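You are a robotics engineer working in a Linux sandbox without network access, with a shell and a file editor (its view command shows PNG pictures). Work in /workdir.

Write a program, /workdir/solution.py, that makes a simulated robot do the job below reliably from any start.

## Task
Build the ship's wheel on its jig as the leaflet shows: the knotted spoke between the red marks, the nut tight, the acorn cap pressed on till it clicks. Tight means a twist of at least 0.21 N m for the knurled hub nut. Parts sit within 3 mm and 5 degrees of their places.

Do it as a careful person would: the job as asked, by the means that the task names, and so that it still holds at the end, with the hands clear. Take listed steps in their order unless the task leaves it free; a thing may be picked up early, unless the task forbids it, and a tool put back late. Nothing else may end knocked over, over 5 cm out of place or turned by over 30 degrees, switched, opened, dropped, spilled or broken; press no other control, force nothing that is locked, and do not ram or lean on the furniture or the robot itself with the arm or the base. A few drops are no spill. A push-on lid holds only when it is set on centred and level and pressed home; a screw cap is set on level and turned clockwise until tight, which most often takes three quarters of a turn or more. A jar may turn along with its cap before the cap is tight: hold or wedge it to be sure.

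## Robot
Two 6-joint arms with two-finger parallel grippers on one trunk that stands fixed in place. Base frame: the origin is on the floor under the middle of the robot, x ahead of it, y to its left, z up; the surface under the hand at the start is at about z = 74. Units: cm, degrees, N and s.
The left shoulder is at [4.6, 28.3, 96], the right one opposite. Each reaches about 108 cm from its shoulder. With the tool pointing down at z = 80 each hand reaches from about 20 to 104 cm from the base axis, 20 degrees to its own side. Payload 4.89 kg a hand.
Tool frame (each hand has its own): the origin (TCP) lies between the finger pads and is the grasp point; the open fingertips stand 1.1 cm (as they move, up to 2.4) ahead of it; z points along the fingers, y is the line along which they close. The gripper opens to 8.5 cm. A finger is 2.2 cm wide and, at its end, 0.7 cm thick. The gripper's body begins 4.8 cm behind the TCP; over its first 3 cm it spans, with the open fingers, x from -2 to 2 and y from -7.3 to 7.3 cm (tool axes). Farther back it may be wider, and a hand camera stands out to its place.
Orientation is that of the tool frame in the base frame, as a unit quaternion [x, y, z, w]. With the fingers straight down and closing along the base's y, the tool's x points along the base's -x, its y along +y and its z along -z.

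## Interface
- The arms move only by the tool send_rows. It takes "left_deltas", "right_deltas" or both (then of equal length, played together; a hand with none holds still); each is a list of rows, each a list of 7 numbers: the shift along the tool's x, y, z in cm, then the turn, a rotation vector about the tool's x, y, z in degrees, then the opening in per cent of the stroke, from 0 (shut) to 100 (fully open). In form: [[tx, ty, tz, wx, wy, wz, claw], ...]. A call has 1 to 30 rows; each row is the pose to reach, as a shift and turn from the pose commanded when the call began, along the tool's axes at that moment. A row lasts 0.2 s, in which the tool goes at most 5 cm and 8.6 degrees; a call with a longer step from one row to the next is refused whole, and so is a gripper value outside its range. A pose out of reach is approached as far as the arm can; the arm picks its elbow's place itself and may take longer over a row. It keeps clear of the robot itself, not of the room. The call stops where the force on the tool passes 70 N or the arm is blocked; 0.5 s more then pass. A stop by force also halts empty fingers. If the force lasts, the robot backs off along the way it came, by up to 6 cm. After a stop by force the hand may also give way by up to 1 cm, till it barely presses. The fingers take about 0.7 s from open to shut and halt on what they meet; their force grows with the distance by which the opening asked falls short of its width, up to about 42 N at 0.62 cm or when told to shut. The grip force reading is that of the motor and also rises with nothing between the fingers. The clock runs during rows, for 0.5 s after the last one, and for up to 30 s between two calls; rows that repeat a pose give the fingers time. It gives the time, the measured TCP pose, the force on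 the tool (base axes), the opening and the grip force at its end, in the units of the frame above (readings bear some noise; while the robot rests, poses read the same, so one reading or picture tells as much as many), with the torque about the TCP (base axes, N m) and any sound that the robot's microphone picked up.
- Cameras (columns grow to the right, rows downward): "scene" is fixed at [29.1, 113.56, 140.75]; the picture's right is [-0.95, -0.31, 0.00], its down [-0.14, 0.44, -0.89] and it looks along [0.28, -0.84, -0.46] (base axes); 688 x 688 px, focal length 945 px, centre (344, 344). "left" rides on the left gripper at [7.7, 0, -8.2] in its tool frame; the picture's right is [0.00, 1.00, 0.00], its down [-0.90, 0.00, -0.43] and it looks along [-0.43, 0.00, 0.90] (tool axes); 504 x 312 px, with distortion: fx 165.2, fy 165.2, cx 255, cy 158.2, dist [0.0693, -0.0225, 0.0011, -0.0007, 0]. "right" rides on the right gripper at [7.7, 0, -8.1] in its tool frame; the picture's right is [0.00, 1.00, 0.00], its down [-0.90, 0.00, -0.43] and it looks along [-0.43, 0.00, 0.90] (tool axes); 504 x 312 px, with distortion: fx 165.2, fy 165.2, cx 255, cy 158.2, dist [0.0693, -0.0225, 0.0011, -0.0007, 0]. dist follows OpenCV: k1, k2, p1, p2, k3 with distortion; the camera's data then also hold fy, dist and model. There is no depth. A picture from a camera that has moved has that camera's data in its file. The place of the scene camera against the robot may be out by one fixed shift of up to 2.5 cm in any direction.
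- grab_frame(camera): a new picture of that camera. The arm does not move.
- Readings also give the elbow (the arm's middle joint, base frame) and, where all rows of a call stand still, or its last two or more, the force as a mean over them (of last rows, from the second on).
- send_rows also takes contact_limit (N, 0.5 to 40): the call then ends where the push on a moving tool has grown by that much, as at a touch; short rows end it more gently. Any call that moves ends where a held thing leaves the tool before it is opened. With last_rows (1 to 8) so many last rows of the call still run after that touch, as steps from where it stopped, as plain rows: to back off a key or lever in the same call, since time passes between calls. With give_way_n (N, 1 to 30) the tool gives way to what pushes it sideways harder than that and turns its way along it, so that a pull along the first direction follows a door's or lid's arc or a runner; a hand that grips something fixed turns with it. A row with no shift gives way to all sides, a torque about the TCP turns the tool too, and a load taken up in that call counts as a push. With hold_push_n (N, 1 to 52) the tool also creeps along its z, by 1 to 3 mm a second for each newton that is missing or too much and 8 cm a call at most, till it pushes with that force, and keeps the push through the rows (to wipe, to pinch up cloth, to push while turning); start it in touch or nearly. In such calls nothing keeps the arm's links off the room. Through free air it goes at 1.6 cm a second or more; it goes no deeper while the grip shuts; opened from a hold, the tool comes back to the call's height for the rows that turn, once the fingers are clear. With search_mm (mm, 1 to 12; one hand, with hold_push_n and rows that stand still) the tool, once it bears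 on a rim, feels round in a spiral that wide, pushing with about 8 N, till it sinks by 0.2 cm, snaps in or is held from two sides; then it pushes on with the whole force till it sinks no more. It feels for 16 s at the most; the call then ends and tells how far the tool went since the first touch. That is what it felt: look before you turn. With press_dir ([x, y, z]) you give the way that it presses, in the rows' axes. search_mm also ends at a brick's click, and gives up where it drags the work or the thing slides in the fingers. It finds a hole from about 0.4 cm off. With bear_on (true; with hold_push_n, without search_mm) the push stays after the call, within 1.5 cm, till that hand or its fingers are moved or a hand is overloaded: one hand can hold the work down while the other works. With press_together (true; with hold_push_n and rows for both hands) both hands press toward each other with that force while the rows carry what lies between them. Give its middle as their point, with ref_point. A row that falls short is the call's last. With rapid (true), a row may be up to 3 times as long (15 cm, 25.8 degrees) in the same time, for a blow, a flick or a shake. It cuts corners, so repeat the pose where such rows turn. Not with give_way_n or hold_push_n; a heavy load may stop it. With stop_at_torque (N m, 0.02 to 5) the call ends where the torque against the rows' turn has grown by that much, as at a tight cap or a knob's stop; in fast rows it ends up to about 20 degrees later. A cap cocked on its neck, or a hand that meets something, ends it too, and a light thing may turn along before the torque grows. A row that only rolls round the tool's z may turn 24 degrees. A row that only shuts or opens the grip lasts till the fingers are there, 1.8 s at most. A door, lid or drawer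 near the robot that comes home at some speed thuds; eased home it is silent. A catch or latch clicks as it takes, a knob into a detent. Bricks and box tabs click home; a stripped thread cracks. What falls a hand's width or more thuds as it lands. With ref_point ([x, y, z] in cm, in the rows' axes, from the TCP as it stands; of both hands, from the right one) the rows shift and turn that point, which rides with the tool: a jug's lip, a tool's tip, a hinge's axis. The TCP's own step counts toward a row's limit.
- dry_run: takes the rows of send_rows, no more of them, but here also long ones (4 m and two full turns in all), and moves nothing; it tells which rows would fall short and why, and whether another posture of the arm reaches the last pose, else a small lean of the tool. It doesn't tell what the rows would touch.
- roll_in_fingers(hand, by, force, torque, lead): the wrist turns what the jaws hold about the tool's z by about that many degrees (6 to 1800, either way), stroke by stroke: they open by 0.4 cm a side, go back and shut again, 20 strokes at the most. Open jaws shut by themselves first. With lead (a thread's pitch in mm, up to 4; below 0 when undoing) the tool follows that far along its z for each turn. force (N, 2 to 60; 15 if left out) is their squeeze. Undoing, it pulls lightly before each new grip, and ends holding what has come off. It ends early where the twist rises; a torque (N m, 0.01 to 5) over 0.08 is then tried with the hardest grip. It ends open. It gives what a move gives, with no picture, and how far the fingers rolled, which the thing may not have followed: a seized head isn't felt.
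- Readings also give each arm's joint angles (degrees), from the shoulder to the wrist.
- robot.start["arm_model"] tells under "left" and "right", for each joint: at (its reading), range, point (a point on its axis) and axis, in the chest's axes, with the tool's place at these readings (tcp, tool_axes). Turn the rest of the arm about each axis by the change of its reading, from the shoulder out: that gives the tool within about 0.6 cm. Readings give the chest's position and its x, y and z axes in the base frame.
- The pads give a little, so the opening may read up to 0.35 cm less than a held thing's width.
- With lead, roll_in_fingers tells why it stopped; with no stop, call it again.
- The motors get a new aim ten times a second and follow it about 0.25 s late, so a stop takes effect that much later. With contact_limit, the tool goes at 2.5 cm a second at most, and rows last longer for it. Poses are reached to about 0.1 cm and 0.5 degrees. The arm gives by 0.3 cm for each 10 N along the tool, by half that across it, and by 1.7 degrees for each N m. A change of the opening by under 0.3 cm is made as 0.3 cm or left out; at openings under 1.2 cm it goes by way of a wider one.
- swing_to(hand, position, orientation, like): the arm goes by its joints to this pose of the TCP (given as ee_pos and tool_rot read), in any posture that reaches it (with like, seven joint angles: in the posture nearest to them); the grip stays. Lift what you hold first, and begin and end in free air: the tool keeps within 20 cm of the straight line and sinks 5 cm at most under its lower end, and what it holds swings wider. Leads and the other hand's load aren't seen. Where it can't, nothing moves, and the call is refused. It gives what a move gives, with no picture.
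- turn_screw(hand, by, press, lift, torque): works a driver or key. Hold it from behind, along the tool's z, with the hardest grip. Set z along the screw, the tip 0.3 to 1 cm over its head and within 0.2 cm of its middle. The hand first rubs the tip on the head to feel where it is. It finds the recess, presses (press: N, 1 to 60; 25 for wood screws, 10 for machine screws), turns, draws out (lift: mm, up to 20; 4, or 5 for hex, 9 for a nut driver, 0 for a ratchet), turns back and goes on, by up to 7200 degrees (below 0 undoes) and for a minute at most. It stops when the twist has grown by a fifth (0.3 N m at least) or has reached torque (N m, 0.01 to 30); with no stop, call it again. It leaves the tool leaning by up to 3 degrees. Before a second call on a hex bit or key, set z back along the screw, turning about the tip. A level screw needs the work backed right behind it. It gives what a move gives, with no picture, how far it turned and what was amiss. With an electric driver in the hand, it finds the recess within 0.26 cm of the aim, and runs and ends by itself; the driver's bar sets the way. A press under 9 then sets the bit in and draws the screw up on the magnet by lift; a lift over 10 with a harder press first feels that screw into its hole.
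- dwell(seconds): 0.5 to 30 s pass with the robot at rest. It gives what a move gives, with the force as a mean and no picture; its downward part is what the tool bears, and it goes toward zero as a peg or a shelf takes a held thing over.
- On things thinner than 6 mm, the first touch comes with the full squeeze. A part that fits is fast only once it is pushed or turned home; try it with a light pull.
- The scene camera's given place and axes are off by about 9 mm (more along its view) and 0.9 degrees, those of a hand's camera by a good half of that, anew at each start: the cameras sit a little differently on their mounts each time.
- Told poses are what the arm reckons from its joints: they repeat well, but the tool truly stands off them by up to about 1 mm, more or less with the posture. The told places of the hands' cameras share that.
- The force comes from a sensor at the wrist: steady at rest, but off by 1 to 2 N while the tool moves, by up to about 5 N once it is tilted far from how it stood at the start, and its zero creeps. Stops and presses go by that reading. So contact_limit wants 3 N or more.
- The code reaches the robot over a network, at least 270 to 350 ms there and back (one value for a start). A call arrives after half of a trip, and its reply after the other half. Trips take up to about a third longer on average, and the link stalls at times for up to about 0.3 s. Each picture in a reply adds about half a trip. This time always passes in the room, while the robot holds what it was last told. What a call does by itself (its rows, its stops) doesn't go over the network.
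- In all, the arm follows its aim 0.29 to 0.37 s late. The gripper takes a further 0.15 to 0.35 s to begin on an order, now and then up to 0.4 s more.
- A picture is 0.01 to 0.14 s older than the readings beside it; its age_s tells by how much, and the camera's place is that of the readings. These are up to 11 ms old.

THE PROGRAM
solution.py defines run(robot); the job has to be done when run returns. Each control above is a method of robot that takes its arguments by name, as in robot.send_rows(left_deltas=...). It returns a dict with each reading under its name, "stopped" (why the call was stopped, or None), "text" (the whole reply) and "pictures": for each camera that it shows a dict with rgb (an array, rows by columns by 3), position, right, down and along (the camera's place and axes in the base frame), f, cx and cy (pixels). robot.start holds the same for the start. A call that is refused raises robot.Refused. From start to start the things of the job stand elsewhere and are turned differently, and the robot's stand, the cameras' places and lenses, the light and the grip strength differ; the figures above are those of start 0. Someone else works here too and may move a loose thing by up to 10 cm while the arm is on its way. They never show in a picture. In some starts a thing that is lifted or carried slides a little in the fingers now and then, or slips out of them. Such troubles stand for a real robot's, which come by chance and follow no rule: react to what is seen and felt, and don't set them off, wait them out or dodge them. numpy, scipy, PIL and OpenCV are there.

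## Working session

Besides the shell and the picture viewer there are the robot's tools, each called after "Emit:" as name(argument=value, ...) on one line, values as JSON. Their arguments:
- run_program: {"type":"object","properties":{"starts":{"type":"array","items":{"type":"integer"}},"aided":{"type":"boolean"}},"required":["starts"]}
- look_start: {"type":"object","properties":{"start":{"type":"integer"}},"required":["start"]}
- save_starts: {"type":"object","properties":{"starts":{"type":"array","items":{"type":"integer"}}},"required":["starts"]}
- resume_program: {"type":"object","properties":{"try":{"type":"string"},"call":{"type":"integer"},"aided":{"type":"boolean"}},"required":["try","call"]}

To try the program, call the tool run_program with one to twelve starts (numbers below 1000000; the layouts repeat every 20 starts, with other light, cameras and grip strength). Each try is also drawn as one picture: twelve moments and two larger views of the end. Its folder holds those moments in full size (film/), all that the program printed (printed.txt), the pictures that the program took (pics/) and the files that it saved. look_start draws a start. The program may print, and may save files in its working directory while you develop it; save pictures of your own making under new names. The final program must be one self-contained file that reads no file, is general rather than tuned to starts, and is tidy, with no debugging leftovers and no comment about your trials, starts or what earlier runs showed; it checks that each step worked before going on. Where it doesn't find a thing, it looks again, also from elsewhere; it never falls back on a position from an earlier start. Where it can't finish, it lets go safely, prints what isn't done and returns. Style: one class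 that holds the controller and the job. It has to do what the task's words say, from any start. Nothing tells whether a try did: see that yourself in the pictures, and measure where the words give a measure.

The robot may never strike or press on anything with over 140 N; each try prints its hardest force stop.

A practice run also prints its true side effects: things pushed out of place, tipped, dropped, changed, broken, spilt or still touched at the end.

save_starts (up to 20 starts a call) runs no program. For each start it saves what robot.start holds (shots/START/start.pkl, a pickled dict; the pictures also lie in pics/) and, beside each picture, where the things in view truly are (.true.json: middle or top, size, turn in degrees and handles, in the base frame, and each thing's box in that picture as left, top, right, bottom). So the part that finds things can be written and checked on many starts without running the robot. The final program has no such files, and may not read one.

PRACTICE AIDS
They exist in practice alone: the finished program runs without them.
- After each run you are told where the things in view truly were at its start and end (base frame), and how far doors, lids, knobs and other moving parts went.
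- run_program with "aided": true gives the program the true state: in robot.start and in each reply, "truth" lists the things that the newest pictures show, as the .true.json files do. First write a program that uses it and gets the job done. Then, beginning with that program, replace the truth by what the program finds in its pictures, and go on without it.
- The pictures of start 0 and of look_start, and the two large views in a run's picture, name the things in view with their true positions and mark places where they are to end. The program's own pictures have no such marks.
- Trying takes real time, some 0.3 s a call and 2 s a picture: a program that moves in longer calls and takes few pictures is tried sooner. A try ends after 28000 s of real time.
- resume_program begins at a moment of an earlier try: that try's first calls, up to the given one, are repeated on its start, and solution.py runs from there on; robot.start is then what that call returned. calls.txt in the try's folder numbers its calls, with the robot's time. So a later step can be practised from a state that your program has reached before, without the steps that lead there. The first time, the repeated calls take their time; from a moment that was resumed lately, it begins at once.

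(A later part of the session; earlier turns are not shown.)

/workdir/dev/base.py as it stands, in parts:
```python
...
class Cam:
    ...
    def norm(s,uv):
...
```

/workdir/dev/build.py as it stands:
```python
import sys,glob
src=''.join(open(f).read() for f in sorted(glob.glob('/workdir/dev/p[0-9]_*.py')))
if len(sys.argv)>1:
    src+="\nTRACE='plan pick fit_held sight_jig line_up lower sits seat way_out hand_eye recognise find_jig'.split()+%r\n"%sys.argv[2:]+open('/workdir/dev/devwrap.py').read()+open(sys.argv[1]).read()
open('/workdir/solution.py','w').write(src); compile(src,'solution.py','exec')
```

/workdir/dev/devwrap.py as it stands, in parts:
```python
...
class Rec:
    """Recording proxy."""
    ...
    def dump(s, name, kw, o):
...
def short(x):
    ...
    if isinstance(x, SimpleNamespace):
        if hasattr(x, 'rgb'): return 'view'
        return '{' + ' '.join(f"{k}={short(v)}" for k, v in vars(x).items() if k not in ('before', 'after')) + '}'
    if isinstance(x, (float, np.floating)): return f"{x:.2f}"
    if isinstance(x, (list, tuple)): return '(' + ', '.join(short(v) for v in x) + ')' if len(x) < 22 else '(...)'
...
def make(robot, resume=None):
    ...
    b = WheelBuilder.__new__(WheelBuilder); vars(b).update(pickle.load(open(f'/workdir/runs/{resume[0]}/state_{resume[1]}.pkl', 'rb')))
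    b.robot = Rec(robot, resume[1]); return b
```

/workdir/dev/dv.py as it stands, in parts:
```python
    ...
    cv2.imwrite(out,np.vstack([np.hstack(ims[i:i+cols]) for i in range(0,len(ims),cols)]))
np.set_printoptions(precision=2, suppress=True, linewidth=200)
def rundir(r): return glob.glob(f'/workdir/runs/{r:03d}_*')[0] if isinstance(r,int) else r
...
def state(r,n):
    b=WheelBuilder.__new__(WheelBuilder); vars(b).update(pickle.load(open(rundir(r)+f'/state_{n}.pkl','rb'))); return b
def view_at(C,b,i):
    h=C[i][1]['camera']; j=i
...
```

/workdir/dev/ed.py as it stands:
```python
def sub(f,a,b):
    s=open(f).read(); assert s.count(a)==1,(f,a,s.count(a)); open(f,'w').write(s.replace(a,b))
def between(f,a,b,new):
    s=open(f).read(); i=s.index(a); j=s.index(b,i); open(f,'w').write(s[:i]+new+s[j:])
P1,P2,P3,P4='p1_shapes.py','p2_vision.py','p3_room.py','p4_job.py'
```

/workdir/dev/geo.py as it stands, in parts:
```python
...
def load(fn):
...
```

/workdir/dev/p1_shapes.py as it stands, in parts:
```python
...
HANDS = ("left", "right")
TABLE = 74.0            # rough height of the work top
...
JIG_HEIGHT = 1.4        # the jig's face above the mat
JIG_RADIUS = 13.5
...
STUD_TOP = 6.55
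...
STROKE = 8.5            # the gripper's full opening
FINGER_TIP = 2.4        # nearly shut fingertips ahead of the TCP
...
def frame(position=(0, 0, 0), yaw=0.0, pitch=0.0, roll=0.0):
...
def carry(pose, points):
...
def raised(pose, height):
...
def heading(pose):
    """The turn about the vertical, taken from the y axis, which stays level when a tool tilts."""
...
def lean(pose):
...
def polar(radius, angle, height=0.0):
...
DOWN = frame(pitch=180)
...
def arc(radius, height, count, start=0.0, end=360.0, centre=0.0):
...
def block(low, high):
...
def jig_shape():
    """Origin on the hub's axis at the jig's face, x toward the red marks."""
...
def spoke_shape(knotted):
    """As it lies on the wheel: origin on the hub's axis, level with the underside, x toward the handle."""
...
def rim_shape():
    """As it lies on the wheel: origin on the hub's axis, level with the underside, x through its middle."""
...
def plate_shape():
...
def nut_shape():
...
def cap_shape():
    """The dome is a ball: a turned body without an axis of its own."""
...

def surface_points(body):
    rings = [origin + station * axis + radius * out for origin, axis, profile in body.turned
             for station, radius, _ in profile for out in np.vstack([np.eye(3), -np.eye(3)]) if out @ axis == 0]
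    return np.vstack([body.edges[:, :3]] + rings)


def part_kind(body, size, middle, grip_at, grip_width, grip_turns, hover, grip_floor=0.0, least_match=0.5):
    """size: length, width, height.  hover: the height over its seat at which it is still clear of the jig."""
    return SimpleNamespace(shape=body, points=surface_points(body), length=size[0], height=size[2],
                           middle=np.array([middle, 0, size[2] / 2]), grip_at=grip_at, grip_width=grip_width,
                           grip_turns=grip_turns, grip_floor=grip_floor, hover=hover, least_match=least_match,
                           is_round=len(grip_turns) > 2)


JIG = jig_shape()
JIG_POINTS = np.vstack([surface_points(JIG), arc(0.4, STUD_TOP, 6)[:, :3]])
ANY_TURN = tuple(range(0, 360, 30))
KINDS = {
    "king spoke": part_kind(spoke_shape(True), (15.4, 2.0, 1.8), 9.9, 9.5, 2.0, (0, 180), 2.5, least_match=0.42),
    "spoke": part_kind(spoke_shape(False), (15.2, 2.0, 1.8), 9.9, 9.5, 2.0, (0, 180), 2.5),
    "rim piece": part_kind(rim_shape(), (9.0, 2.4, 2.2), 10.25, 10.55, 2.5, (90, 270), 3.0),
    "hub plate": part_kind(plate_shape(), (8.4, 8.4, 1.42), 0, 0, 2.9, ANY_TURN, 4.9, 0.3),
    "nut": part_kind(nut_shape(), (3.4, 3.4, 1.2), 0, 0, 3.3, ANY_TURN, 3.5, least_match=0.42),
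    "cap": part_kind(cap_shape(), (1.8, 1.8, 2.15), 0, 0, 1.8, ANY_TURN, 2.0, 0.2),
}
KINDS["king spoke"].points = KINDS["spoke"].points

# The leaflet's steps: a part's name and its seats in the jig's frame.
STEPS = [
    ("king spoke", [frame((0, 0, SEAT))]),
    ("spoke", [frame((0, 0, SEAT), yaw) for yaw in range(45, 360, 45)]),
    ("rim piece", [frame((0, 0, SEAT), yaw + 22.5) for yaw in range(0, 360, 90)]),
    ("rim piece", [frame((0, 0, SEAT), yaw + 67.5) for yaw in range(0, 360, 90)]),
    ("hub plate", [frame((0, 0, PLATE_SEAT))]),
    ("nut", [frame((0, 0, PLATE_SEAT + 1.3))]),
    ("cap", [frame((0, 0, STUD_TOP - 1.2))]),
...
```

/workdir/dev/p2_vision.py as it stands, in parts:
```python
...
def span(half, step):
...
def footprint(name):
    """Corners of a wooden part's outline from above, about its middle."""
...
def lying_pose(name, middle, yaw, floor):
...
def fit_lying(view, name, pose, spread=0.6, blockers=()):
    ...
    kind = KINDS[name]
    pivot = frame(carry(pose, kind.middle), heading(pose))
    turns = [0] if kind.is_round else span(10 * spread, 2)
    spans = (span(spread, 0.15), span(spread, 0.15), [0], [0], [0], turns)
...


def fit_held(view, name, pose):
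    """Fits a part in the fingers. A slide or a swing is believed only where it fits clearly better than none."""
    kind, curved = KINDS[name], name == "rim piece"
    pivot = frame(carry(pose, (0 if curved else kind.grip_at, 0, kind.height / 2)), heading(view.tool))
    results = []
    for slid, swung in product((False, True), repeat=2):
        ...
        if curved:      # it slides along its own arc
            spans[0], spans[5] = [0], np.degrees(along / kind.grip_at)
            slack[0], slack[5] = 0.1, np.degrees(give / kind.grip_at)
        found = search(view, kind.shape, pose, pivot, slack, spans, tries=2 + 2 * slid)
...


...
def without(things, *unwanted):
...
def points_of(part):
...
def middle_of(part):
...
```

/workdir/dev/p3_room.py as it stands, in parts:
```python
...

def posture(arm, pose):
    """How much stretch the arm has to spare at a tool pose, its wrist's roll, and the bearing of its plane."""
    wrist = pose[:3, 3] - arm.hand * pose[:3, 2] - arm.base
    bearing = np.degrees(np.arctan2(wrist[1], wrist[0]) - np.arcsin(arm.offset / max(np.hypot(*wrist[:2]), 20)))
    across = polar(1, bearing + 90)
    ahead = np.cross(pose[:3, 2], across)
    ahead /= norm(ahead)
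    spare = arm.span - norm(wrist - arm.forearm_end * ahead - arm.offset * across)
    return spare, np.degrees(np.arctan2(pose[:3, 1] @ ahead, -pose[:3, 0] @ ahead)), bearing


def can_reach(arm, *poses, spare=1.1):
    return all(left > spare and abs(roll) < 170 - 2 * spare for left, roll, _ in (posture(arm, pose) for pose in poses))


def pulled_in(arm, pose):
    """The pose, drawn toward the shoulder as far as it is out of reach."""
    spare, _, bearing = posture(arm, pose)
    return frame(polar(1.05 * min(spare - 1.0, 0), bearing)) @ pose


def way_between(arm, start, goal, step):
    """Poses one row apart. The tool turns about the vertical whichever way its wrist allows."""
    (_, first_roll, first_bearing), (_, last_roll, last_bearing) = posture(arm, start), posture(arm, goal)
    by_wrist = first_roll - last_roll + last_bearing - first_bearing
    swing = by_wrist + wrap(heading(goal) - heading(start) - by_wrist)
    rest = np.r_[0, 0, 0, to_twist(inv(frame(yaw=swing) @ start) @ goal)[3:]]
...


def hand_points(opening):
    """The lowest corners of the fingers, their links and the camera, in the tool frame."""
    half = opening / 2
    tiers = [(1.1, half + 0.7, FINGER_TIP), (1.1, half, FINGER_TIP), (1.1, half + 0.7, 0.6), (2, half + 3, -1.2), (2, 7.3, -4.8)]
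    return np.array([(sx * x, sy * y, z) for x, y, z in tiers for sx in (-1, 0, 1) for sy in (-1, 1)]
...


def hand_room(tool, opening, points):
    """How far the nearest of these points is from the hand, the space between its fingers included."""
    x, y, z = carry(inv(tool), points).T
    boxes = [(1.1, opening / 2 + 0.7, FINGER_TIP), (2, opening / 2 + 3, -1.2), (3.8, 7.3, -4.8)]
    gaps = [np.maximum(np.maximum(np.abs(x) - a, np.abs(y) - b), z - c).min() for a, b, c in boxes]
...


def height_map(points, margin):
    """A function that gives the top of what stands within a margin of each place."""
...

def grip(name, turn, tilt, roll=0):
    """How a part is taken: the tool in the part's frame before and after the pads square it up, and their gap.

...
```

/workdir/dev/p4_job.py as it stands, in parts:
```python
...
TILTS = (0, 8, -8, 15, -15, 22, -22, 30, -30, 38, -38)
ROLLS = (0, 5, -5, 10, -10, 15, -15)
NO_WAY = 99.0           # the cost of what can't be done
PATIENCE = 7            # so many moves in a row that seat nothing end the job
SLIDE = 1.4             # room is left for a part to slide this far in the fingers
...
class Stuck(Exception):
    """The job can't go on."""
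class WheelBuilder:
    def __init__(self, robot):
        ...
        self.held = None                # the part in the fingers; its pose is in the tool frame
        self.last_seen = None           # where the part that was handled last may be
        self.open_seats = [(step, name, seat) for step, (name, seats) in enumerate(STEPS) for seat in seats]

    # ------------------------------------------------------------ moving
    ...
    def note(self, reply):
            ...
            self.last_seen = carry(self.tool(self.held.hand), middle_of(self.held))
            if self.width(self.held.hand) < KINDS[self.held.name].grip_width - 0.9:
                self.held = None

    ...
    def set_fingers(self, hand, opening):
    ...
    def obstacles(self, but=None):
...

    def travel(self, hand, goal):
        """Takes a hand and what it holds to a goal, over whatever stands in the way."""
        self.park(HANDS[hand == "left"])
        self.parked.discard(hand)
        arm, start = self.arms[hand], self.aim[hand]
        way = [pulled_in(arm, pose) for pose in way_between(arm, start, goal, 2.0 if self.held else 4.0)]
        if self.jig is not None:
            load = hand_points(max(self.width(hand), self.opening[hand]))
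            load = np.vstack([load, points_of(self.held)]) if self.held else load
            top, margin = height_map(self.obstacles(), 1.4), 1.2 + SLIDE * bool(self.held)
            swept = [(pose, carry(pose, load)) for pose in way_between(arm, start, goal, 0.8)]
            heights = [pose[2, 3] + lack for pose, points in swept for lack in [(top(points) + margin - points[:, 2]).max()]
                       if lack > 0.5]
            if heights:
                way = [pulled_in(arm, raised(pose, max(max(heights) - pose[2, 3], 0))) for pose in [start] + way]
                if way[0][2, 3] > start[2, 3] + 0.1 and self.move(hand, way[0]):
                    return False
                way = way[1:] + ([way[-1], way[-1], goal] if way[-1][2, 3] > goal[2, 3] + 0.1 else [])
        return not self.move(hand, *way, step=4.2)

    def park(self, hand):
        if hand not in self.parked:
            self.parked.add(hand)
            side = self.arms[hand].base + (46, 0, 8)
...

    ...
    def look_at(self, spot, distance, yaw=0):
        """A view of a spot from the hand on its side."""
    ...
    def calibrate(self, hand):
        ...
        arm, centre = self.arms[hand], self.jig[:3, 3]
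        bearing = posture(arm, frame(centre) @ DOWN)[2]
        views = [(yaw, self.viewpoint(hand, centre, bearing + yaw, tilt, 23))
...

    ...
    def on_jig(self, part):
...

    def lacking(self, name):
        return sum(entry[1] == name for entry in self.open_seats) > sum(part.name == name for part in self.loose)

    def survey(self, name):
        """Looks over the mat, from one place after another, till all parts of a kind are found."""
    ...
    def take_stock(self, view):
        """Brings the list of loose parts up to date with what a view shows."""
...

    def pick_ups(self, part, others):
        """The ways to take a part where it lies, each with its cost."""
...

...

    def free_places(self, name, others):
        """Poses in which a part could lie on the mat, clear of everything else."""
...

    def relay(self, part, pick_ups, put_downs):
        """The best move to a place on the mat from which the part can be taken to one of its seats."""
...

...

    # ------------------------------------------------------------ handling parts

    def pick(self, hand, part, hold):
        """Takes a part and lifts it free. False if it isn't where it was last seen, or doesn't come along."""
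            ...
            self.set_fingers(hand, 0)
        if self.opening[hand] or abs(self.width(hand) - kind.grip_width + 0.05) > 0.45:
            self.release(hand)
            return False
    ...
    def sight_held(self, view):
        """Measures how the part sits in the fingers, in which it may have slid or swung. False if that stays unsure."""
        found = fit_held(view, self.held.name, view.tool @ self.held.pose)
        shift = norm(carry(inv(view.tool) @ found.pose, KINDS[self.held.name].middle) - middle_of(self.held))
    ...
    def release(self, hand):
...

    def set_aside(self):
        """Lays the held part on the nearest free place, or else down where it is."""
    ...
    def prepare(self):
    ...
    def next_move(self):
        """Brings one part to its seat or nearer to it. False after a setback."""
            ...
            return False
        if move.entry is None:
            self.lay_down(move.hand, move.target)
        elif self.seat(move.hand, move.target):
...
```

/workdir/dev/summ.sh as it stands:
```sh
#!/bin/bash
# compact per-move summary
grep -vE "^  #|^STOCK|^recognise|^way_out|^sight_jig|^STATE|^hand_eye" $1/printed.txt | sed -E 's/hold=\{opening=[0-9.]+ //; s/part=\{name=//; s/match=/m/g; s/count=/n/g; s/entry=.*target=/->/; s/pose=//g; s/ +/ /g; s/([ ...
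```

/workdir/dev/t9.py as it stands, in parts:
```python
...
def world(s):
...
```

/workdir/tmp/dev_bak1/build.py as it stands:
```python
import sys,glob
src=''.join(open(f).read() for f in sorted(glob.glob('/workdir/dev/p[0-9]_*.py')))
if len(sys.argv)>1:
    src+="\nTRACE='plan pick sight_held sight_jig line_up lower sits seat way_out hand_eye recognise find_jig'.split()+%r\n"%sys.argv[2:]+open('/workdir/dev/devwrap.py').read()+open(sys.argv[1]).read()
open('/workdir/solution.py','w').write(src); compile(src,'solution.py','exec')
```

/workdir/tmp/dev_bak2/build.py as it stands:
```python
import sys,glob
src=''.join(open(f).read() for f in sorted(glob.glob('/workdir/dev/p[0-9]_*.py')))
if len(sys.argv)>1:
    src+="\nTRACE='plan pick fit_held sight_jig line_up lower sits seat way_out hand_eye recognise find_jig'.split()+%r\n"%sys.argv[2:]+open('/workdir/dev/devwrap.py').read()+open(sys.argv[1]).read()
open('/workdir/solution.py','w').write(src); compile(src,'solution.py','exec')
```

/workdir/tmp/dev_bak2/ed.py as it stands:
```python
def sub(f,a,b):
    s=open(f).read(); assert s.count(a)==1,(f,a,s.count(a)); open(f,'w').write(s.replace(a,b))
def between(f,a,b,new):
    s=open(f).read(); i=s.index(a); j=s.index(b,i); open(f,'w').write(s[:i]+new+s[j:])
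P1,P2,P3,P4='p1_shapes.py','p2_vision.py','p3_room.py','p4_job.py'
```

```bash
cd /workdir/dev; cat > /tmp/e.py <<'E'
from ed import *
between(P1,'def surface_points(body):','# The leaflet\'s steps','''def surface_points(body):
    rings = [origin + station * axis + radius * out for origin, axis, profile in body.turned
             for station, radius, _ in profile for out in np.vstack([np.eye(3), -np.eye(3)]) if out @ axis == 0]
    return np.vstack([body.edges[:, :3]] + rings)


def grip_site(position, width, height, yaw=0):
    """A cross-section at which a part can be held; its x axis runs along the part."""
    return SimpleNamespace(pose=frame(position, yaw), size=(width, height))


def part_kind(body, length, height, middle, sites, hover, least_match=0.5):
    """sites: the first is the one to seat it by.  hover: the height over its seat at which it is clear of the jig."""
    return SimpleNamespace(shape=body, points=surface_points(body), length=length, height=height,
                           middle=np.array([middle, 0, height / 2]), sites=sites, hover=hover,
                           least_match=least_match, is_round=middle == 0)


JIG = jig_shape()
JIG_POINTS = np.vstack([surface_points(JIG), arc(0.4, STUD_TOP, 6)[:, :3]]
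                       + [arc(r, 0, int(6 * r))[:, :3] for r in range(5, 13)])
SPOKE_SITES = [grip_site((x, 0, 0.9), width, height) for x, width, height
               in ((9.5, 2.0, 1.8), (12.3, 2.0, 1.8), (6.7, 1.55, 1.55), (3.4, 1.55, 1.8), (15.9, 1.66, 1.66))]
RIM_SITES = [grip_site(polar(10.55, a, 1.1), 2.5, 2.2, a + 90) for a in (0, -12, 12)]
KINDS = {
    "king spoke": part_kind(spoke_shape(True), 15.4, 1.8, 9.9, SPOKE_SITES[:4], 2.5, least_match=0.42),
    "spoke": part_kind(spoke_shape(False), 15.2, 1.8, 9.9, SPOKE_SITES, 2.5),
    "rim piece": part_kind(rim_shape(), 9.0, 2.2, 10.25, RIM_SITES, 3.0),
    "hub plate": part_kind(plate_shape(), 8.4, 1.42, 0, [grip_site((0, 0, 0.86), 2.9, 1.12)], 4.9),
    "nut": part_kind(nut_shape(), 3.4, 1.2, 0, [grip_site((0, 0, 0.6), 3.3, 1.2)], 3.5, least_match=0.42),
    "cap": part_kind(cap_shape(), 1.8, 2.15, 0, [grip_site((0, 0, 1.175), 1.8, 1.95)], 2.0),
}
KINDS["spoke"].points = KINDS["king spoke"].points = np.vstack([KINDS["spoke"].points, (17.6, 0, 0.9), (5.3, 0, 1.5)])

''')
sub(P2,'''    pivot = frame(carry(pose, kind.middle), heading(pose))
    turns = [0] if kind.is_round else span(10 * spread, 2)''','''    pivot = frame(carry(pose, kind.middle))
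    turns = [0] if kind.is_round else span(10 * spread, 2)''')
sub(P2,'''def fit_held(view, name, pose):''','''def fit_held(view, name, pose, site):''')
sub(P2,'''    pivot = frame(carry(pose, (0 if curved else kind.grip_at, 0, kind.height / 2)), heading(view.tool))
''','''    centre = site.pose[:3, 3]
    pivot = frame(carry(pose, centre * (0, 0, 1) if curved else centre), heading(view.tool))
''')
sub(P2,'''np.degrees(along / kind.grip_at)''','''np.degrees(along / norm(centre))''')
sub(P2,'''np.degrees(give / kind.grip_at)''','''np.degrees(give / norm(centre))''')
sub(P3,'''    boxes = [(1.1, opening / 2 + 0.7, FINGER_TIP), (2, opening / 2 + 3, -1.2), (3.8, 7.3, -4.8)]''',
'''    half = opening / 2
    boxes = [(1.1, half + 0.85, FINGER_TIP), (1.3, half + 1.6, 0.2), (2, half + 3, -1.2), (3.8, 7.3, -4.8)]''')
s=open(P3).read(); i=s.index('def grip(')
open(P3,'w').write(s[:i]+'''def upper_face(part):
    """By how many quarter turns about its length a part lies off upright."""
    up = (part.pose @ KINDS[part.name].sites[0].pose)[2, :3]
    return round(np.degrees(np.arctan2(-up[1], up[2])) / 90) % 4


def grip_turns(name, face=0):
    return range(0, 360, 30) if KINDS[name].is_round and face == 0 else (0, 180)


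def grip(name, site, face, turn, tilt, roll=0, gap=0.5):
    """How a part is taken: the tool in the part's frame before and after the pads square it up, and their opening.

    With a tilt the fingers point away from the camera's side; a roll leans the line along which they close.
    """
    width, height = site.size[face % 2], KINDS[name].sites[0].size[1 - face % 2]
    (cos_tilt, cos_roll), (sin_tilt, sin_roll) = np.cos(np.radians([tilt, roll])), np.abs(np.sin(np.radians([tilt, roll])))
    opening = width * cos_roll + height * sin_roll + 2 * gap
    depth = (height / 2 - 0.15 - 1.1 * sin_tilt - (opening / 2 + 0.7) * sin_roll) / (cos_tilt * cos_roll)
    centre = site.pose @ frame(roll=90 * face) @ frame(yaw=turn, pitch=-tilt)
    back = DOWN @ frame((0, 0, depth - FINGER_TIP))
    return SimpleNamespace(before=centre @ frame(roll=roll) @ back, after=centre @ back, opening=opening, width=width,
                           site=site, face=face, turn=turn, tilt=tilt, roll=roll)
''')
sub(P3,'''    spare = arm.span - norm(wrist - arm.forearm_end * ahead - arm.offset * across)
''','''    forearm_end = wrist - arm.forearm_end * ahead
    spare = min(arm.span - norm(forearm_end - arm.offset * across), forearm_end[2] + arm.base[2] - TABLE - 13)
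''')
E
python3 /tmp/e.py; grep -n "pulled_in" p*.py | head -3; python3 - <<'E'
import pickle
s=pickle.load(open('/workdir/shots/0/start.pkl','rb')) if __import__('os').path.exists('/workdir/shots/0/start.pkl') else None
print(s['arm_model']['left'])
E
```

```text
p3_room.py:36:def pulled_in(arm, pose):
p4_job.py:91:        way = [pulled_in(arm, pose) for pose in way_between(arm, start, goal, 2.0 if self.held else 4.0)]
p4_job.py:100:                way = [pulled_in(arm, raised(pose, max(max(heights) - pose[2, 3], 0))) for pose in [start] + way]
{'at': [5.88, 14.26, 0.0, 91.7, 105.97, 90.03, 5.87], 'range': [[-170.0, 170.0], [-95.0, 112.0], [0.0, 0.0], [2.0, 164.0], [-66.0, 273.0], [-170.0, 170.0], [-175.0, 175.0]], 'point': [[6.0, 42.0, 0.0], [4.59, 28.27, 0.0], [4.59, 28.27, 0.0], [16.34, 40.23, 41.19], [53.83, 36.37, 30.41], [52.53, 23.74, 30.41], [62.48, 22.71, 20.41]], 'axis': [[0.0, 0.0, -1.0], [0.1025, 0.9947, 0.0], [0.0, 0.0, 0.0], [0.1025, 0.9947, 0.0], [-0.1025, -0.9947, 0.0], [0.9947, -0.1025, 0.0001], [-0.0001, -0.0005, 1.0]], 'slides': [False, False, False, False, False, False, False], 'tcp': [62.48, 22.72, 6.2], 'tool_axes': [[-1.0, 0.0003, -0.0001], [0.0003, 1.0, 0.0005], [0.0001, 0.0005, -1.0]]}Traceback (most recent call last):
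  File "/tmp/e.py", line 1, in <module>
    from ed import *
ModuleNotFoundError: No module named 'ed'
```

```bash
cd /workdir/dev; export PYTHONPATH=/workdir/dev; python3 - <<'E'
s=open('/tmp/e.py').read(); i=s.index("sub(P3,'''    spare = arm.span"); open('/tmp/e.py','w').write(s[:i])
E
python3 /tmp/e.py; cat > /tmp/e.py <<'E'
from ed import *
between(P3,'def posture(','def way_between(','''def posture(arm, pose):
    """At a tool pose: the stretch the arm has to spare, its wrist's roll, its plane's bearing, its forearm's height."""
    wrist = pose[:3, 3] - arm.hand * pose[:3, 2] - arm.base
    bearing = np.degrees(np.arctan2(wrist[1], wrist[0]) - np.arcsin(arm.offset / max(np.hypot(*wrist[:2]), 20)))
    across = polar(1, bearing + 90)
    ahead = np.cross(pose[:3, 2], across)
    ahead /= norm(ahead)
    forearm_end = wrist - arm.forearm_end * ahead
    return SimpleNamespace(spare=arm.span - norm(forearm_end - arm.offset * across), bearing=bearing,
                           roll=np.degrees(np.arctan2(pose[:3, 1] @ ahead, -pose[:3, 0] @ ahead)),
                           height=forearm_end[2] + arm.base[2] - TABLE)


def can_reach(arm, *poses, spare=1.1):
    return all(stand.spare > spare and abs(stand.roll) < 170 - 2 * spare and stand.height > 14
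               for stand in (posture(arm, pose) for pose in poses))


def pulled_in(arm, pose):
    """The pose, drawn toward the shoulder as far as it is out of reach."""
    stand = posture(arm, pose)
    return frame(polar(1.05 * min(stand.spare - 1.0, 0), stand.bearing)) @ pose


''')
sub(P3,'''    (_, first_roll, first_bearing), (_, last_roll, last_bearing) = posture(arm, start), posture(arm, goal)
    by_wrist = first_roll - last_roll + last_bearing - first_bearing
''','''    first, last = posture(arm, start), posture(arm, goal)
    by_wrist = first.roll - last.roll + last.bearing - first.bearing
''')
sub(P4,'posture(arm, frame(centre) @ DOWN)[2]','posture(arm, frame(centre) @ DOWN).bearing')
sub(P4,'KINDS[self.held.name].grip_width - 0.9','self.held.hold.width - 0.9')
sub(P4,'''        self.last_seen = None           # where the part that was handled last may be
''','''        self.last_seen = None           # where the part that was handled last may be
        self.mishaps = []               # where the fingers failed to get hold of a part
''')
between(P4,'    def travel(','    def park(','''    def travel(self, hand, goal):
        """Takes a hand and what it holds to a goal, rising over whatever stands in the way and no higher."""
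        self.park(HANDS[hand == "left"])
        self.parked.discard(hand)
        arm, start = self.arms[hand], self.aim[hand]
        way = [start] + way_between(arm, start, goal, 2.0 if self.held else 4.0)
        lifts = np.zeros(len(way))
        if self.jig is not None:
            load = hand_points(max(self.width(hand), self.opening[hand]))
            load = np.vstack([load, points_of(self.held)]) if self.held else load
            top, margin = height_map(self.obstacles(), 1.4), 1.0 + SLIDE * bool(self.held)
            swept = way_between(arm, start, goal, 0.8)
            for i, pose in enumerate(swept):
                points = carry(pose, load)
                lack = (top(points) + margin - points[:, 2]).max()
                rows_off = np.abs(np.arange(len(way)) - (i + 1) / len(swept) * (len(way) - 1))
                if lack > 0.4:
                    lifts = np.maximum(lifts, lack - 1.5 * np.maximum(rows_off - 1.5, 0))
        way = [pulled_in(arm, raised(pose, lift)) for pose, lift in zip(way, lifts)]
        rise, descent = way[:1] * 2 * int(lifts[0] > 0), [way[-1], way[-1], goal] * int(lifts[-1] > 0)
        return not self.move(hand, *rise, *way[1:], *descent, step=4.4)

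''')
between(P4,'    def pick_ups(','    def free_places(','''    def room_for(self, tool, opening, others):
        """How far the hand would be from other things; less than none if it would dig into the mat."""
        if carry(tool, hand_points(opening))[:, 2].min() < self.jig[2, 3] - JIG_HEIGHT:
            return -1.0
        return hand_room(tool, opening, others) if len(others) else 1.0

    def pick_ups(self, part, others, sites):
        """The ways to take a part where it lies, each with its cost."""
        face, ways = upper_face(part), []
        others = others[norm(others - middle_of(part), axis=1) < 18]
        for site, hand, turn, tilt in product(sites, HANDS, grip_turns(part.name, face), TILTS):
            arm, found = self.arms[hand], []
            for roll, gap in product(ROLLS, (0.5, 0.25)):
                hold = grip(part.name, site, face, turn, tilt, roll, gap)
                tool = part.pose @ hold.before
                if not can_reach(arm, tool, raised(tool, 3)):
                    continue
                room = self.room_for(tool, hold.opening, others)
                if room > 0.08:
                    cost = abs(tilt) / 10 + abs(roll) / 3 + 12 * max(0.45 - room, 0) + 6 * (0.5 - gap)
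                    cost += norm(arm.base - tool[:3, 3]) / 50 + abs(posture(arm, tool).roll) / 300
                    cost += 6 * sum(norm(tool[:2, 3] - spot) < 1.2 for spot in self.mishaps)
                    found.append(SimpleNamespace(hand=hand, hold=hold, cost=cost))
                if room > 0.45 or room < -0.8 and lean(part.pose) < 3:
                    break
            ways += sorted(found, key=lambda way: way.cost)[:1]
        return ways

    def put_downs(self, name, target, others, sites, tilts=TILTS):
        """The ways to hold a part on a target pose, each with its cost."""
        kind, ways = KINDS[name], []
        others = others[norm(others - carry(target, kind.middle), axis=1) < 18]
        beside = others[norm(others[:, :2] - target[:2, 3], axis=1) > 1] if kind.is_round else others
        for site, hand, turn, tilt in product(sites, HANDS, grip_turns(name), tilts):
            hold = grip(name, site, 0, turn, tilt)
            tool = target @ hold.after
            if can_reach(self.arms[hand], tool, raised(tool, kind.hover)):
                if not len(beside) or hand_room(tool, hold.opening, beside) > -0.15:
                    cost = abs(posture(self.arms[hand], tool).roll) / 300 + 1.5 * (turn == 180 and "spoke" in name)
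                    ways.append(SimpleNamespace(hand=hand, hold=hold, cost=cost))
        return ways

    @staticmethod
    def best_pair(name, pick_ups, put_downs, most_roll=5):
        """The cheapest grip that serves both to take a part and to put it down."""
        pick_ups = [up for up in pick_ups if abs(up.hold.roll) <= most_roll and up.hold.face == 0]
        pairs = [SimpleNamespace(cost=up.cost + down.cost, hand=up.hand, hold=up.hold, spin=down.hold.turn - up.hold.turn)
                 for up, down in product(pick_ups, put_downs)
                 if up.hand == down.hand and up.hold.tilt == down.hold.tilt and up.hold.site is down.hold.site
                 and (KINDS[name].is_round or up.hold.turn == down.hold.turn)]
        return min(pairs, key=lambda pair: pair.cost, default=SimpleNamespace(cost=NO_WAY))

''')
between(P4,'    def relay(','    # ------------------------------------------------------------ handling parts','''    def relay(self, part, put_downs):
        """The best move to a place on the mat from which the part can be taken to one of its seats."""
        others, sites = self.obstacles(but=part), KINDS[part.name].sites
        pick_ups = self.pick_ups(part, others, sites)
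        for way in pick_ups:
            way.cost += 2 + (way.hold.site is not sites[0])
        places = self.free_places(part.name, others)
        best = SimpleNamespace(cost=NO_WAY)
        for place in places[::1 + len(places) // 60] if pick_ups else []:
            first = self.best_pair(part.name, pick_ups, self.put_downs(part.name, place, others, sites), max(ROLLS))
            first.cost += norm(carry(place, KINDS[part.name].middle) - middle_of(part)) / 40
            if first.cost < best.cost:
                there = SimpleNamespace(name=part.name, pose=place)
                first.cost += self.best_pair(part.name, self.pick_ups(there, others, sites[:1]), put_downs).cost
                if first.cost < best.cost:
                    best, best.target, best.entry = first, place @ frame(yaw=first.spin), None
        return best

    def righting(self, part):
        """The best move that takes a part lying on a wrong face and holds it over the mat, tipped toward upright."""
        others, face = self.obstacles(but=part), upper_face(part)
        pick_ups = sorted(self.pick_ups(part, others, KINDS[part.name].sites[:2]), key=lambda way: way.cost)
        places = self.free_places(part.name, others)
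        best = SimpleNamespace(cost=NO_WAY)
        for way, roll in product(pick_ups[:8], {1: [TIP], 2: [TIP, -TIP], 3: [-TIP]}[face]):
            arm, hold = self.arms[way.hand], way.hold
            for place, spin in product(places[::1 + len(places) // 150], grip_turns(part.name)[::3]):
                centre = place @ frame(yaw=spin) @ hold.site.pose
                target = centre @ frame(roll=roll - 90 * face) @ inv(hold.site.pose)
                lowest = carry(target @ hold.after, hand_points(hold.opening))[:, 2].min()
                target = raised(target, place[2, 3] + 0.1 - lowest)
                tool = target @ hold.after
                wrist, camera = carry(tool, [(0, 0, -arm.hand), self.mount[way.hand][:3, 3]])
                if max(wrist[0], camera[0]) < self.jig[0, 3] + JIG_RADIUS and can_reach(arm, tool, raised(tool, 5), spare=3):
                    cost = way.cost + abs(hold.tilt) / 5 + norm(centre[:3, 3] - middle_of(part)) / 30
                    cost += abs(posture(arm, tool).roll - posture(arm, part.pose @ hold.before).roll) / 100
                    cost += 2 * max(2 - hand_room(tool, hold.opening, others), 0) ** 2 if cost < best.cost else 0
                    if cost < best.cost:
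                        best = SimpleNamespace(cost=cost, hand=way.hand, hold=hold, target=target, entry=None)
        return best

    def plan(self):
        """The next move: a part, how to hold it, and its seat or a place on the mat from which that can be reached."""
        step, name, _ = self.open_seats[0]
        parts = [part for part in self.loose if part.name == name]
        seats = [entry for entry in self.open_seats if entry[1] == name]
        if not parts:
            raise Stuck(f"no {name} is to be seen")
        site, tilts = KINDS[name].sites[:1], TILTS[:1] if name in ("nut", "cap") else TILTS
        ups = [self.pick_ups(part, self.obstacles(but=part), site) for part in parts]
        downs = [self.put_downs(name, self.jig @ seat, self.obstacles(), site, tilts) for _, _, seat in seats]
        moves = [[self.best_pair(name, up, down) for down in downs] for up in ups]
        costs = np.array([[min(move.cost, 12) + 5 * (not up) - 30 * (entry[0] == step) - 60 * self.astray(part)
                           for move, entry in zip(row, seats)] for part, row, up in zip(parts, moves, ups)])
        matched = [(i, j) for i, j in zip(*linear_sum_assignment(costs)) if seats[j][0] == step or self.astray(parts[i])]
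        for i, j in sorted(matched, key=lambda pair: costs[pair]):
            move = moves[i][j] if seats[j][0] == step else SimpleNamespace(cost=NO_WAY)
            if move.cost < NO_WAY:
                move.entry, move.target = seats[j], self.jig @ seats[j][2] @ frame(yaw=move.spin)
            if upper_face(parts[i]):
                move = self.righting(parts[i])
            elif move.cost > 9:
                move = min(move, self.relay(parts[i], downs[j]), key=lambda move: move.cost)
            if move.cost < NO_WAY:
                move.part = parts[i]
                return move
        raise Stuck(f"no {name} can be brought to its seat")

''')
sub(P4,'''    def lacking(self''','''    def astray(self, part):
        """Whether a loose part lies on the jig, on other parts or on a wrong face."""
        return self.on_jig(part) or lean(part.pose) > 3 or part.pose[2, 3] > self.jig[2, 3] - JIG_HEIGHT + 0.6

    def lacking(self''')
sub(P4,'''NO_WAY = 99.0 ''','''TIP = 60                # a part that is let go with this roll tips on to its next face
NO_WAY = 99.0 ''')
sub(P4,'''        if self.opening[hand] or abs(self.width(hand) - kind.grip_width + 0.05) > 0.45:
''','''        if self.opening[hand] or abs(self.width(hand) - hold.width + 0.05) > 0.45:
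            self.mishaps.append(goal[:2, 3])
''')
sub(P4,'fit_held(view, self.held.name, view.tool @ self.held.pose)','fit_held(view, self.held.name, view.tool @ self.held.pose, self.held.hold.site)')
sub(P4,'''    def set_aside(self):''','''    def tip_over(self, hand, target):
        """Lets the held part down on its edge and draws the lower finger from under it."""
        goal = target @ self.held.hold.after
        self.travel(hand, raised(goal, 3))
        if self.held:
            if self.move(hand, raised(goal, 0.1), step=0.25, contact_limit=6):
                self.move(hand, raised(self.aim[hand], 0.5))
            self.release(hand)

    def set_aside(self):''')
sub(P4,'''        if move.entry is None:
            self.lay_down''','''        if move.hold.face:
            self.tip_over(move.hand, move.target)
        elif move.entry is None:
            self.lay_down''')
sub('devwrap.py','''np.set_printoptions(precision=2''','''_log=open('log.txt','w',buffering=1); _print=print
def print(*a):
    _print(*a,file=_log)
    if a and str(a[0]).startswith(('Stopped','The wheel')): _print(*a)
np.set_printoptions(precision=2''')
sub('devwrap.py',"if k not in ('before', 'after')","if k not in ('before', 'after', 'size', 'width')")
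sub('devwrap.py',"        if hasattr(x, 'rgb'): return 'view'\n","        if hasattr(x, 'rgb'): return 'view'\n        if hasattr(x, 'size'): return f'{norm(x.pose[:2,3]):.1f}/{heading(x.pose):.0f}'\n")
sub('devwrap.py',"    b.robot = Rec(robot, resume[1]); return b","    vars(b).setdefault('mishaps', []); b.robot = Rec(robot, resume[1]); return b")
sub('dv.py',"'rb'))); return b\ndef view_at","'rb'))); vars(b).setdefault('mishaps', []); return b\ndef view_at")
E
python3 /tmp/e.py; sed -i 's/printed.txt/log.txt/' summ.sh; cat t9.py; grep -n "grip_at\|grip_width\|grip_turns\|grip_floor" p*.py
```

```text
from dv import *
import json
JJ={0:(70.5,5),2:(70.5,5),6:(70.5,5),1:(70.5,-10),15:(70.5,-10),3:(70.5,0),4:(70.5,-5),19:(70.5,-5),5:(65.5,0),7:(75.5,-5),8:(75.5,-5),9:(80.5,10),10:(80.5,0),11:(75.5,0),12:(75.5,0),13:(85.5,10),14:(85.5,-10),16:(65.5,-5),17:(85.5,-5),18:(80.5,5)}
NM={'knotted king spoke':'king spoke','turned wheel spoke':'spoke','curved rim piece':'rim piece','brass hub plate':'hub plate'}
def world(s):
    st=pickle.load(open(f'/workdir/shots/{s}/start.pkl','rb'))
    b=WheelBuilder(SimpleNamespace(start=st)); b.jig=frame((*JJ[s],76.6))
    seen=[]
    for cam in ('scene','left','right'):
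        for t in json.load(open(f'/workdir/shots/{s}/pics/000_{cam}.true.json'))['things']:
            if t['name'] in NM and t['centre'] not in seen:
                seen.append(t['centre']); n=NM[t['name']]
                b.loose.append(SimpleNamespace(name=n,pose=lying_pose(n,t['centre'],t['yaw'],75.2),match=1,count=100))
    for n,p in (('hub plate',(-12.1,15.7)),('nut',(-13,-16)),('cap',(12.5,16.5))):
        if not any(q.name==n for q in b.loose): b.loose.append(SimpleNamespace(name=n,pose=lying_pose(n,np.add(JJ[s],p),0,75.2),match=1,count=100))
    b.mat=np.vstack([points_of(p)[::4,:2] for p in b.loose])
    return b
if __name__=='__main__':
  for s in map(int,sys.argv[1:]):
    b=world(s); out=[]; t0=time.time(); n0=len(b.loose)
    try:
        while b.open_seats and len(out)<40:
            m=b.plan(); b.loose=without(b.loose,m.part)
            P=SimpleNamespace(name=m.part.name,pose=m.target,match=1,count=100)
            if m.entry is None: b.loose.append(P)
            else: b.built.append(P); b.open_seats=without(b.open_seats,m.entry)
            out.append(f"{m.part.name[0]}{m.hand[0].upper()}"+(f"t{m.hold.tilt}" if m.hold.tilt else '')+(f"r{m.hold.roll}" if m.hold.roll else '')+('>RELAY' if m.entry is None else '')+(f"({m.cost:.0f})" if m.cost>4.5 else ''))
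    except Stuck as e: out.append(str(e))
    print(s,n0,' '.join(out),f'{time.time()-t0:.0f}s',flush=True)
p3_room.py:98:def grip_turns(name, face=0):
p4_job.py:48:        return self.reading[hand + "_grip_width"]
p4_job.py:230:        for site, hand, turn, tilt in product(sites, HANDS, grip_turns(part.name, face), TILTS):
p4_job.py:253:        for site, hand, turn, tilt in product(sites, HANDS, grip_turns(name), tilts):
p4_job.py:310:            for place, spin in product(places[::1 + len(places) // 150], grip_turns(part.name)[::3]):
```

```bash
cd /workdir/dev; cat > t23.py <<'E'
from t9 import *
def solid2d(p):
    if KINDS[p.name].is_round: return points_of(p)[:,:2]
    f=footprint('rim piece' if p.name=='rim piece' else 'spoke')+KINDS[p.name].middle[:2]
    f=np.vstack([np.linspace(a,b,12) for a,b in zip(f,np.roll(f,-1,0))])
    return carry(p.pose,np.c_[f,0*f[:,0]])[:,:2]
rng=np.random.default_rng(int(sys.argv[1]))
for k in range(int(sys.argv[2])):
    s=int(rng.integers(20)); b=world(s); name=['spoke','spoke','rim piece','king spoke','nut','cap','hub plate'][k%7]
    # build up to the step of that kind
    while b.open_seats[0][1]!=name:
        e=b.open_seats.pop(0); p=next(q for q in b.loose if q.name==e[1]); b.loose=without(b.loose,p); p.pose=b.jig@e[2]; b.built.append(p)
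    cand=[q for q in b.loose if q.name==name]; p=cand[rng.integers(len(cand))]
    oth=cKDTree(np.vstack([solid2d(q) for q in b.loose+b.built if q is not p]+[carry(b.jig,arc(13.5,0,300)[:,:3])[:,:2]]))
    for _ in range(5000):
        q=SimpleNamespace(name=name,pose=lying_pose(name,middle_of(p)+polar(rng.uniform(1,10),rng.uniform(0,360)),heading(p.pose)+rng.normal(0,25),75.2),match=1,count=100)
        P=solid2d(q); d=oth.query(P)[0].min(); R=P-b.jig[:2,3]
        if .2<d<.8 and np.abs(R[:,0]).max()<17 and np.abs(R[:,1]).max()<40 and norm(R,axis=1).min()>13.5: break
    else: continue
    b.loose=without(b.loose,p)+[q]; out=[]; t0=time.time()
    try:
        while b.open_seats and b.open_seats[0][1]==name and len(out)<20:
            m=b.plan(); b.loose=without(b.loose,m.part)
            P=SimpleNamespace(name=m.part.name,pose=m.target,match=1,count=100)
            if m.entry is None: b.loose.append(P)
            else: b.built.append(P); b.open_seats=without(b.open_seats,m.entry)
            out.append(('.' if m.entry else 'R%d'%[x is m.hold.site for x in KINDS[name].sites].index(True))+(f"({m.cost:.0f})" if m.cost>7 else ''))
    except Stuck as e: out.append('STUCK')
    print(s,name,'%.2f'%d,''.join(out),f'{time.time()-t0:.0f}s',flush=True)
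E
(OMP_NUM_THREADS=1 timeout 560 python3 t23.py 1 35 > ../tmp/a.txt 2>&1 &  OMP_NUM_THREADS=1 timeout 560 python3 t9.py 0 13 14 16 17 9 1 > ../tmp/b.txt 2>&1; wait); cat ../tmp/a.txt ../tmp/b.txt
```

```text
9 spoke 0.34 .....R3(13).. 5s
5 spoke 0.52 .....R3(14).. 5s
9 rim piece 0.45 ........ 2s
10 king spoke 0.66 . 0s
9 nut 0.71 . 0s
19 cap 0.51 R0(14). 10s
0 hub plate 0.62 . 0s
18 spoke 0.44 ....... 1s
3 spoke 0.22 ....... 1s
3 rim piece 0.42 ...R2(10)..... 4s
0 king spoke 0.22 R2(13). 1s
19 nut 0.75 . 0s
11 cap 0.52 . 0s
5 hub plate 0.25 . 0s
15 spoke 0.26 .....R4(16).. 4s
3 spoke 0.55 ......(7). 2s
9 rim piece 0.50 ........ 2s
19 king spoke 0.24 . 0s
12 nut 0.23 . 0s
2 cap 0.22 R0(17). 9s
3 hub plate 0.34 . 0s
5 spoke 0.35 ....... 1s
9 spoke 0.39 .....R2(7).. 3s
18 rim piece 0.31 ...STUCK 1s
13 king spoke 0.54 . 0s
6 nut 0.72 . 0s
3 cap 0.53 . 0s
8 hub plate 0.23 . 0s
2 spoke 0.70 ....... 1s
15 spoke 0.72 ....... 1s
13 rim piece 0.77 ...R0(19)....R1(15). 5s
9 king spoke 0.70 . 0s
1 nut 0.27 . 0s
6 cap 0.46 R0(13). 9s
16 hub plate 0.78 . 0s
0 19 kR sL sL sL sL sL sL sL rR rR rR rR rR rR rR rR hL nR cL 3s
13 19 kLt15 sL sL sL sL sL sL sLr-10>RELAY(11) sLt15 rR rRt8 rRt22 rRt22r-5>RELAY(15) rLt30(5) rR rR rLt8 rRt38r-5(8) hL nL cLr5 8s
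14 19 kRt15 sR sL sL sRt8 sLt-15 sRt15r-5(5) sLr-10>RELAY(12) sRt8 rR rR rR rRr5>RELAY(13) rLt38(6) rR rR rRt15 rRt15r-5(6) hR nR cLt22>RELAY(9) cR 16s
16 19 kR sL sL sL sL sL sL sL rR rR rR rR rR rR rR rR hL nR cL 3s
17 19 kRt15 sL sL sL sL sRt8 sRt15r-5(5) sLt-8r-10>RELAY(13) sRt15 rR rR rRr-5 rLt-30r-5(8) rR rR rRt22 rRt15r-5(6) hR nR cLt15>RELAY(8) cR 14s
9 19 kL sL sL sL sL sL sL sL rL rRt8 rRr-5 rR rR rR rLt8 rRt22(5) hL nL cL 3s
1 19 kR sL sL sL sR sL sL sL rR rR rR rR rR rR rR rR hL nR cL 3s
```

```bash
cd /workdir/dev; cat > /tmp/e.py <<'E'
from ed import *
sub(P4,'''        for i, j in sorted(matched, key=lambda pair: costs[pair]):
''','''        spare = product(range(len(parts)), [j for j, entry in enumerate(seats) if entry[0] == step])
        for i, j in sorted(matched, key=lambda pair: costs[pair]) + sorted(set(spare) - set(matched)):
''')
E
python3 /tmp/e.py; cat > edrop.py <<'E'
def run(robot):
    b=make(robot); b.prepare()
    seed=int(abs(robot.start['pictures']['left']['rgb'].astype(int).sum()))%100003; rng=np.random.default_rng(seed)
    rims=b.jig[0,3]<73
    n=int(rng.integers(9,13)) if rims else int(rng.integers(2,5))
    while 19-len(b.open_seats)<n: b.next_move()
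    samples=[]; spots=[]; seats=list(b.open_seats)
    for name in (['rim piece']*4+['cap','nut','hub plate'] if rims else ['spoke']*4+['rim piece','cap']):
      try:
        b.open_seats=[e for e in seats if e[1]==name]+[e for e in seats if e[1]!=name]
        for _ in range(3):
            parts=[p for p in b.loose if p.name==name and not getattr(p,'fake',0)]
            if not parts: b.survey(name); continue
            ways=[(w,p) for p in parts for w in b.pick_ups(p,b.obstacles(but=p),KINDS[name].sites[:1])]
            w,p=min(ways,key=lambda x:x[0].cost)
            if b.pick(w.hand,p,w.hold): break
            b.take_stock(b.look_at(middle_of(p),25))
        if not b.held: continue
        h=w.hand; here=b.aim[h]; side=1 if here[1,3]>b.jig[1,3] else -1
        for _ in range(2000):
            xy=b.jig[:3,3]+(rng.uniform(-12,12),side*rng.uniform(-12,27),0)
            tool=frame((xy[0],xy[1],here[2,3]),heading(here)+rng.normal(0,40))@frame(yaw=-heading(here))@np.block([[here[:3,:3],np.zeros((3,1))],[np.array([[0,0,0,1]])]])
            pts=carry(tool@b.held.pose,KINDS[name].points); top=height_map(b.obstacles(),1.4)
            tool=raised(tool,max((top(pts)+2.4-pts[:,2]).max(),0)+rng.uniform(0,1.5))
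            if can_reach(b.arms[h],tool) and all(norm(xy[:2]-s)>(13 if name=='spoke' else 9) for s in spots): break
        b.travel(h,tool)
        if not b.held: continue
        pose=b.tool(h)@b.held.pose; last=carry(pose,KINDS[name].middle); spots.append(last[:2]); b.held=None
        b.set_fingers(h,6); b.move(h,pulled_in(b.arms[h],raised(b.aim[h],5)))
        known=pickle.loads(pickle.dumps((b.jig,b.built,b.loose)))
        views=[];truth={}
        for off in ((0,0),(0,10),(0,-10),(7,0),(-7,0)):
            b.opening[h]=STROKE
            v=b.look_at(np.r_[last[:2]+off,b.jig[2,3]],20); v.rgb=v.rgb.astype(np.float16); v.channels=None; views.append(v)
        t=b.robot.grab_frame(camera='scene'); truth=t.get('truth') or []
        t2=b.robot.grab_frame(camera=[x for x in HANDS if x not in b.parked][0]); truth=list(truth)+list(t2.get('truth') or [])
        samples.append(dict(name=name,last=last,pose=pose,known=known,views=views,truth=truth))
        pickle.dump(samples,open('drops.pkl','wb'))
        f=SimpleNamespace(name=name,pose=raised(pose,-2.0),match=1,count=1e4,fake=1); b.loose.append(f)
      except Exception: print(traceback.format_exc())
    print('Stopped: dropped',len(samples))
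E
python3 build.py edrop.py lay_down set_aside draw_out
```

```text
Traceback (most recent call last):
  File "/tmp/e.py", line 1, in <module>
    from ed import *
ModuleNotFoundError: No module named 'ed'
```

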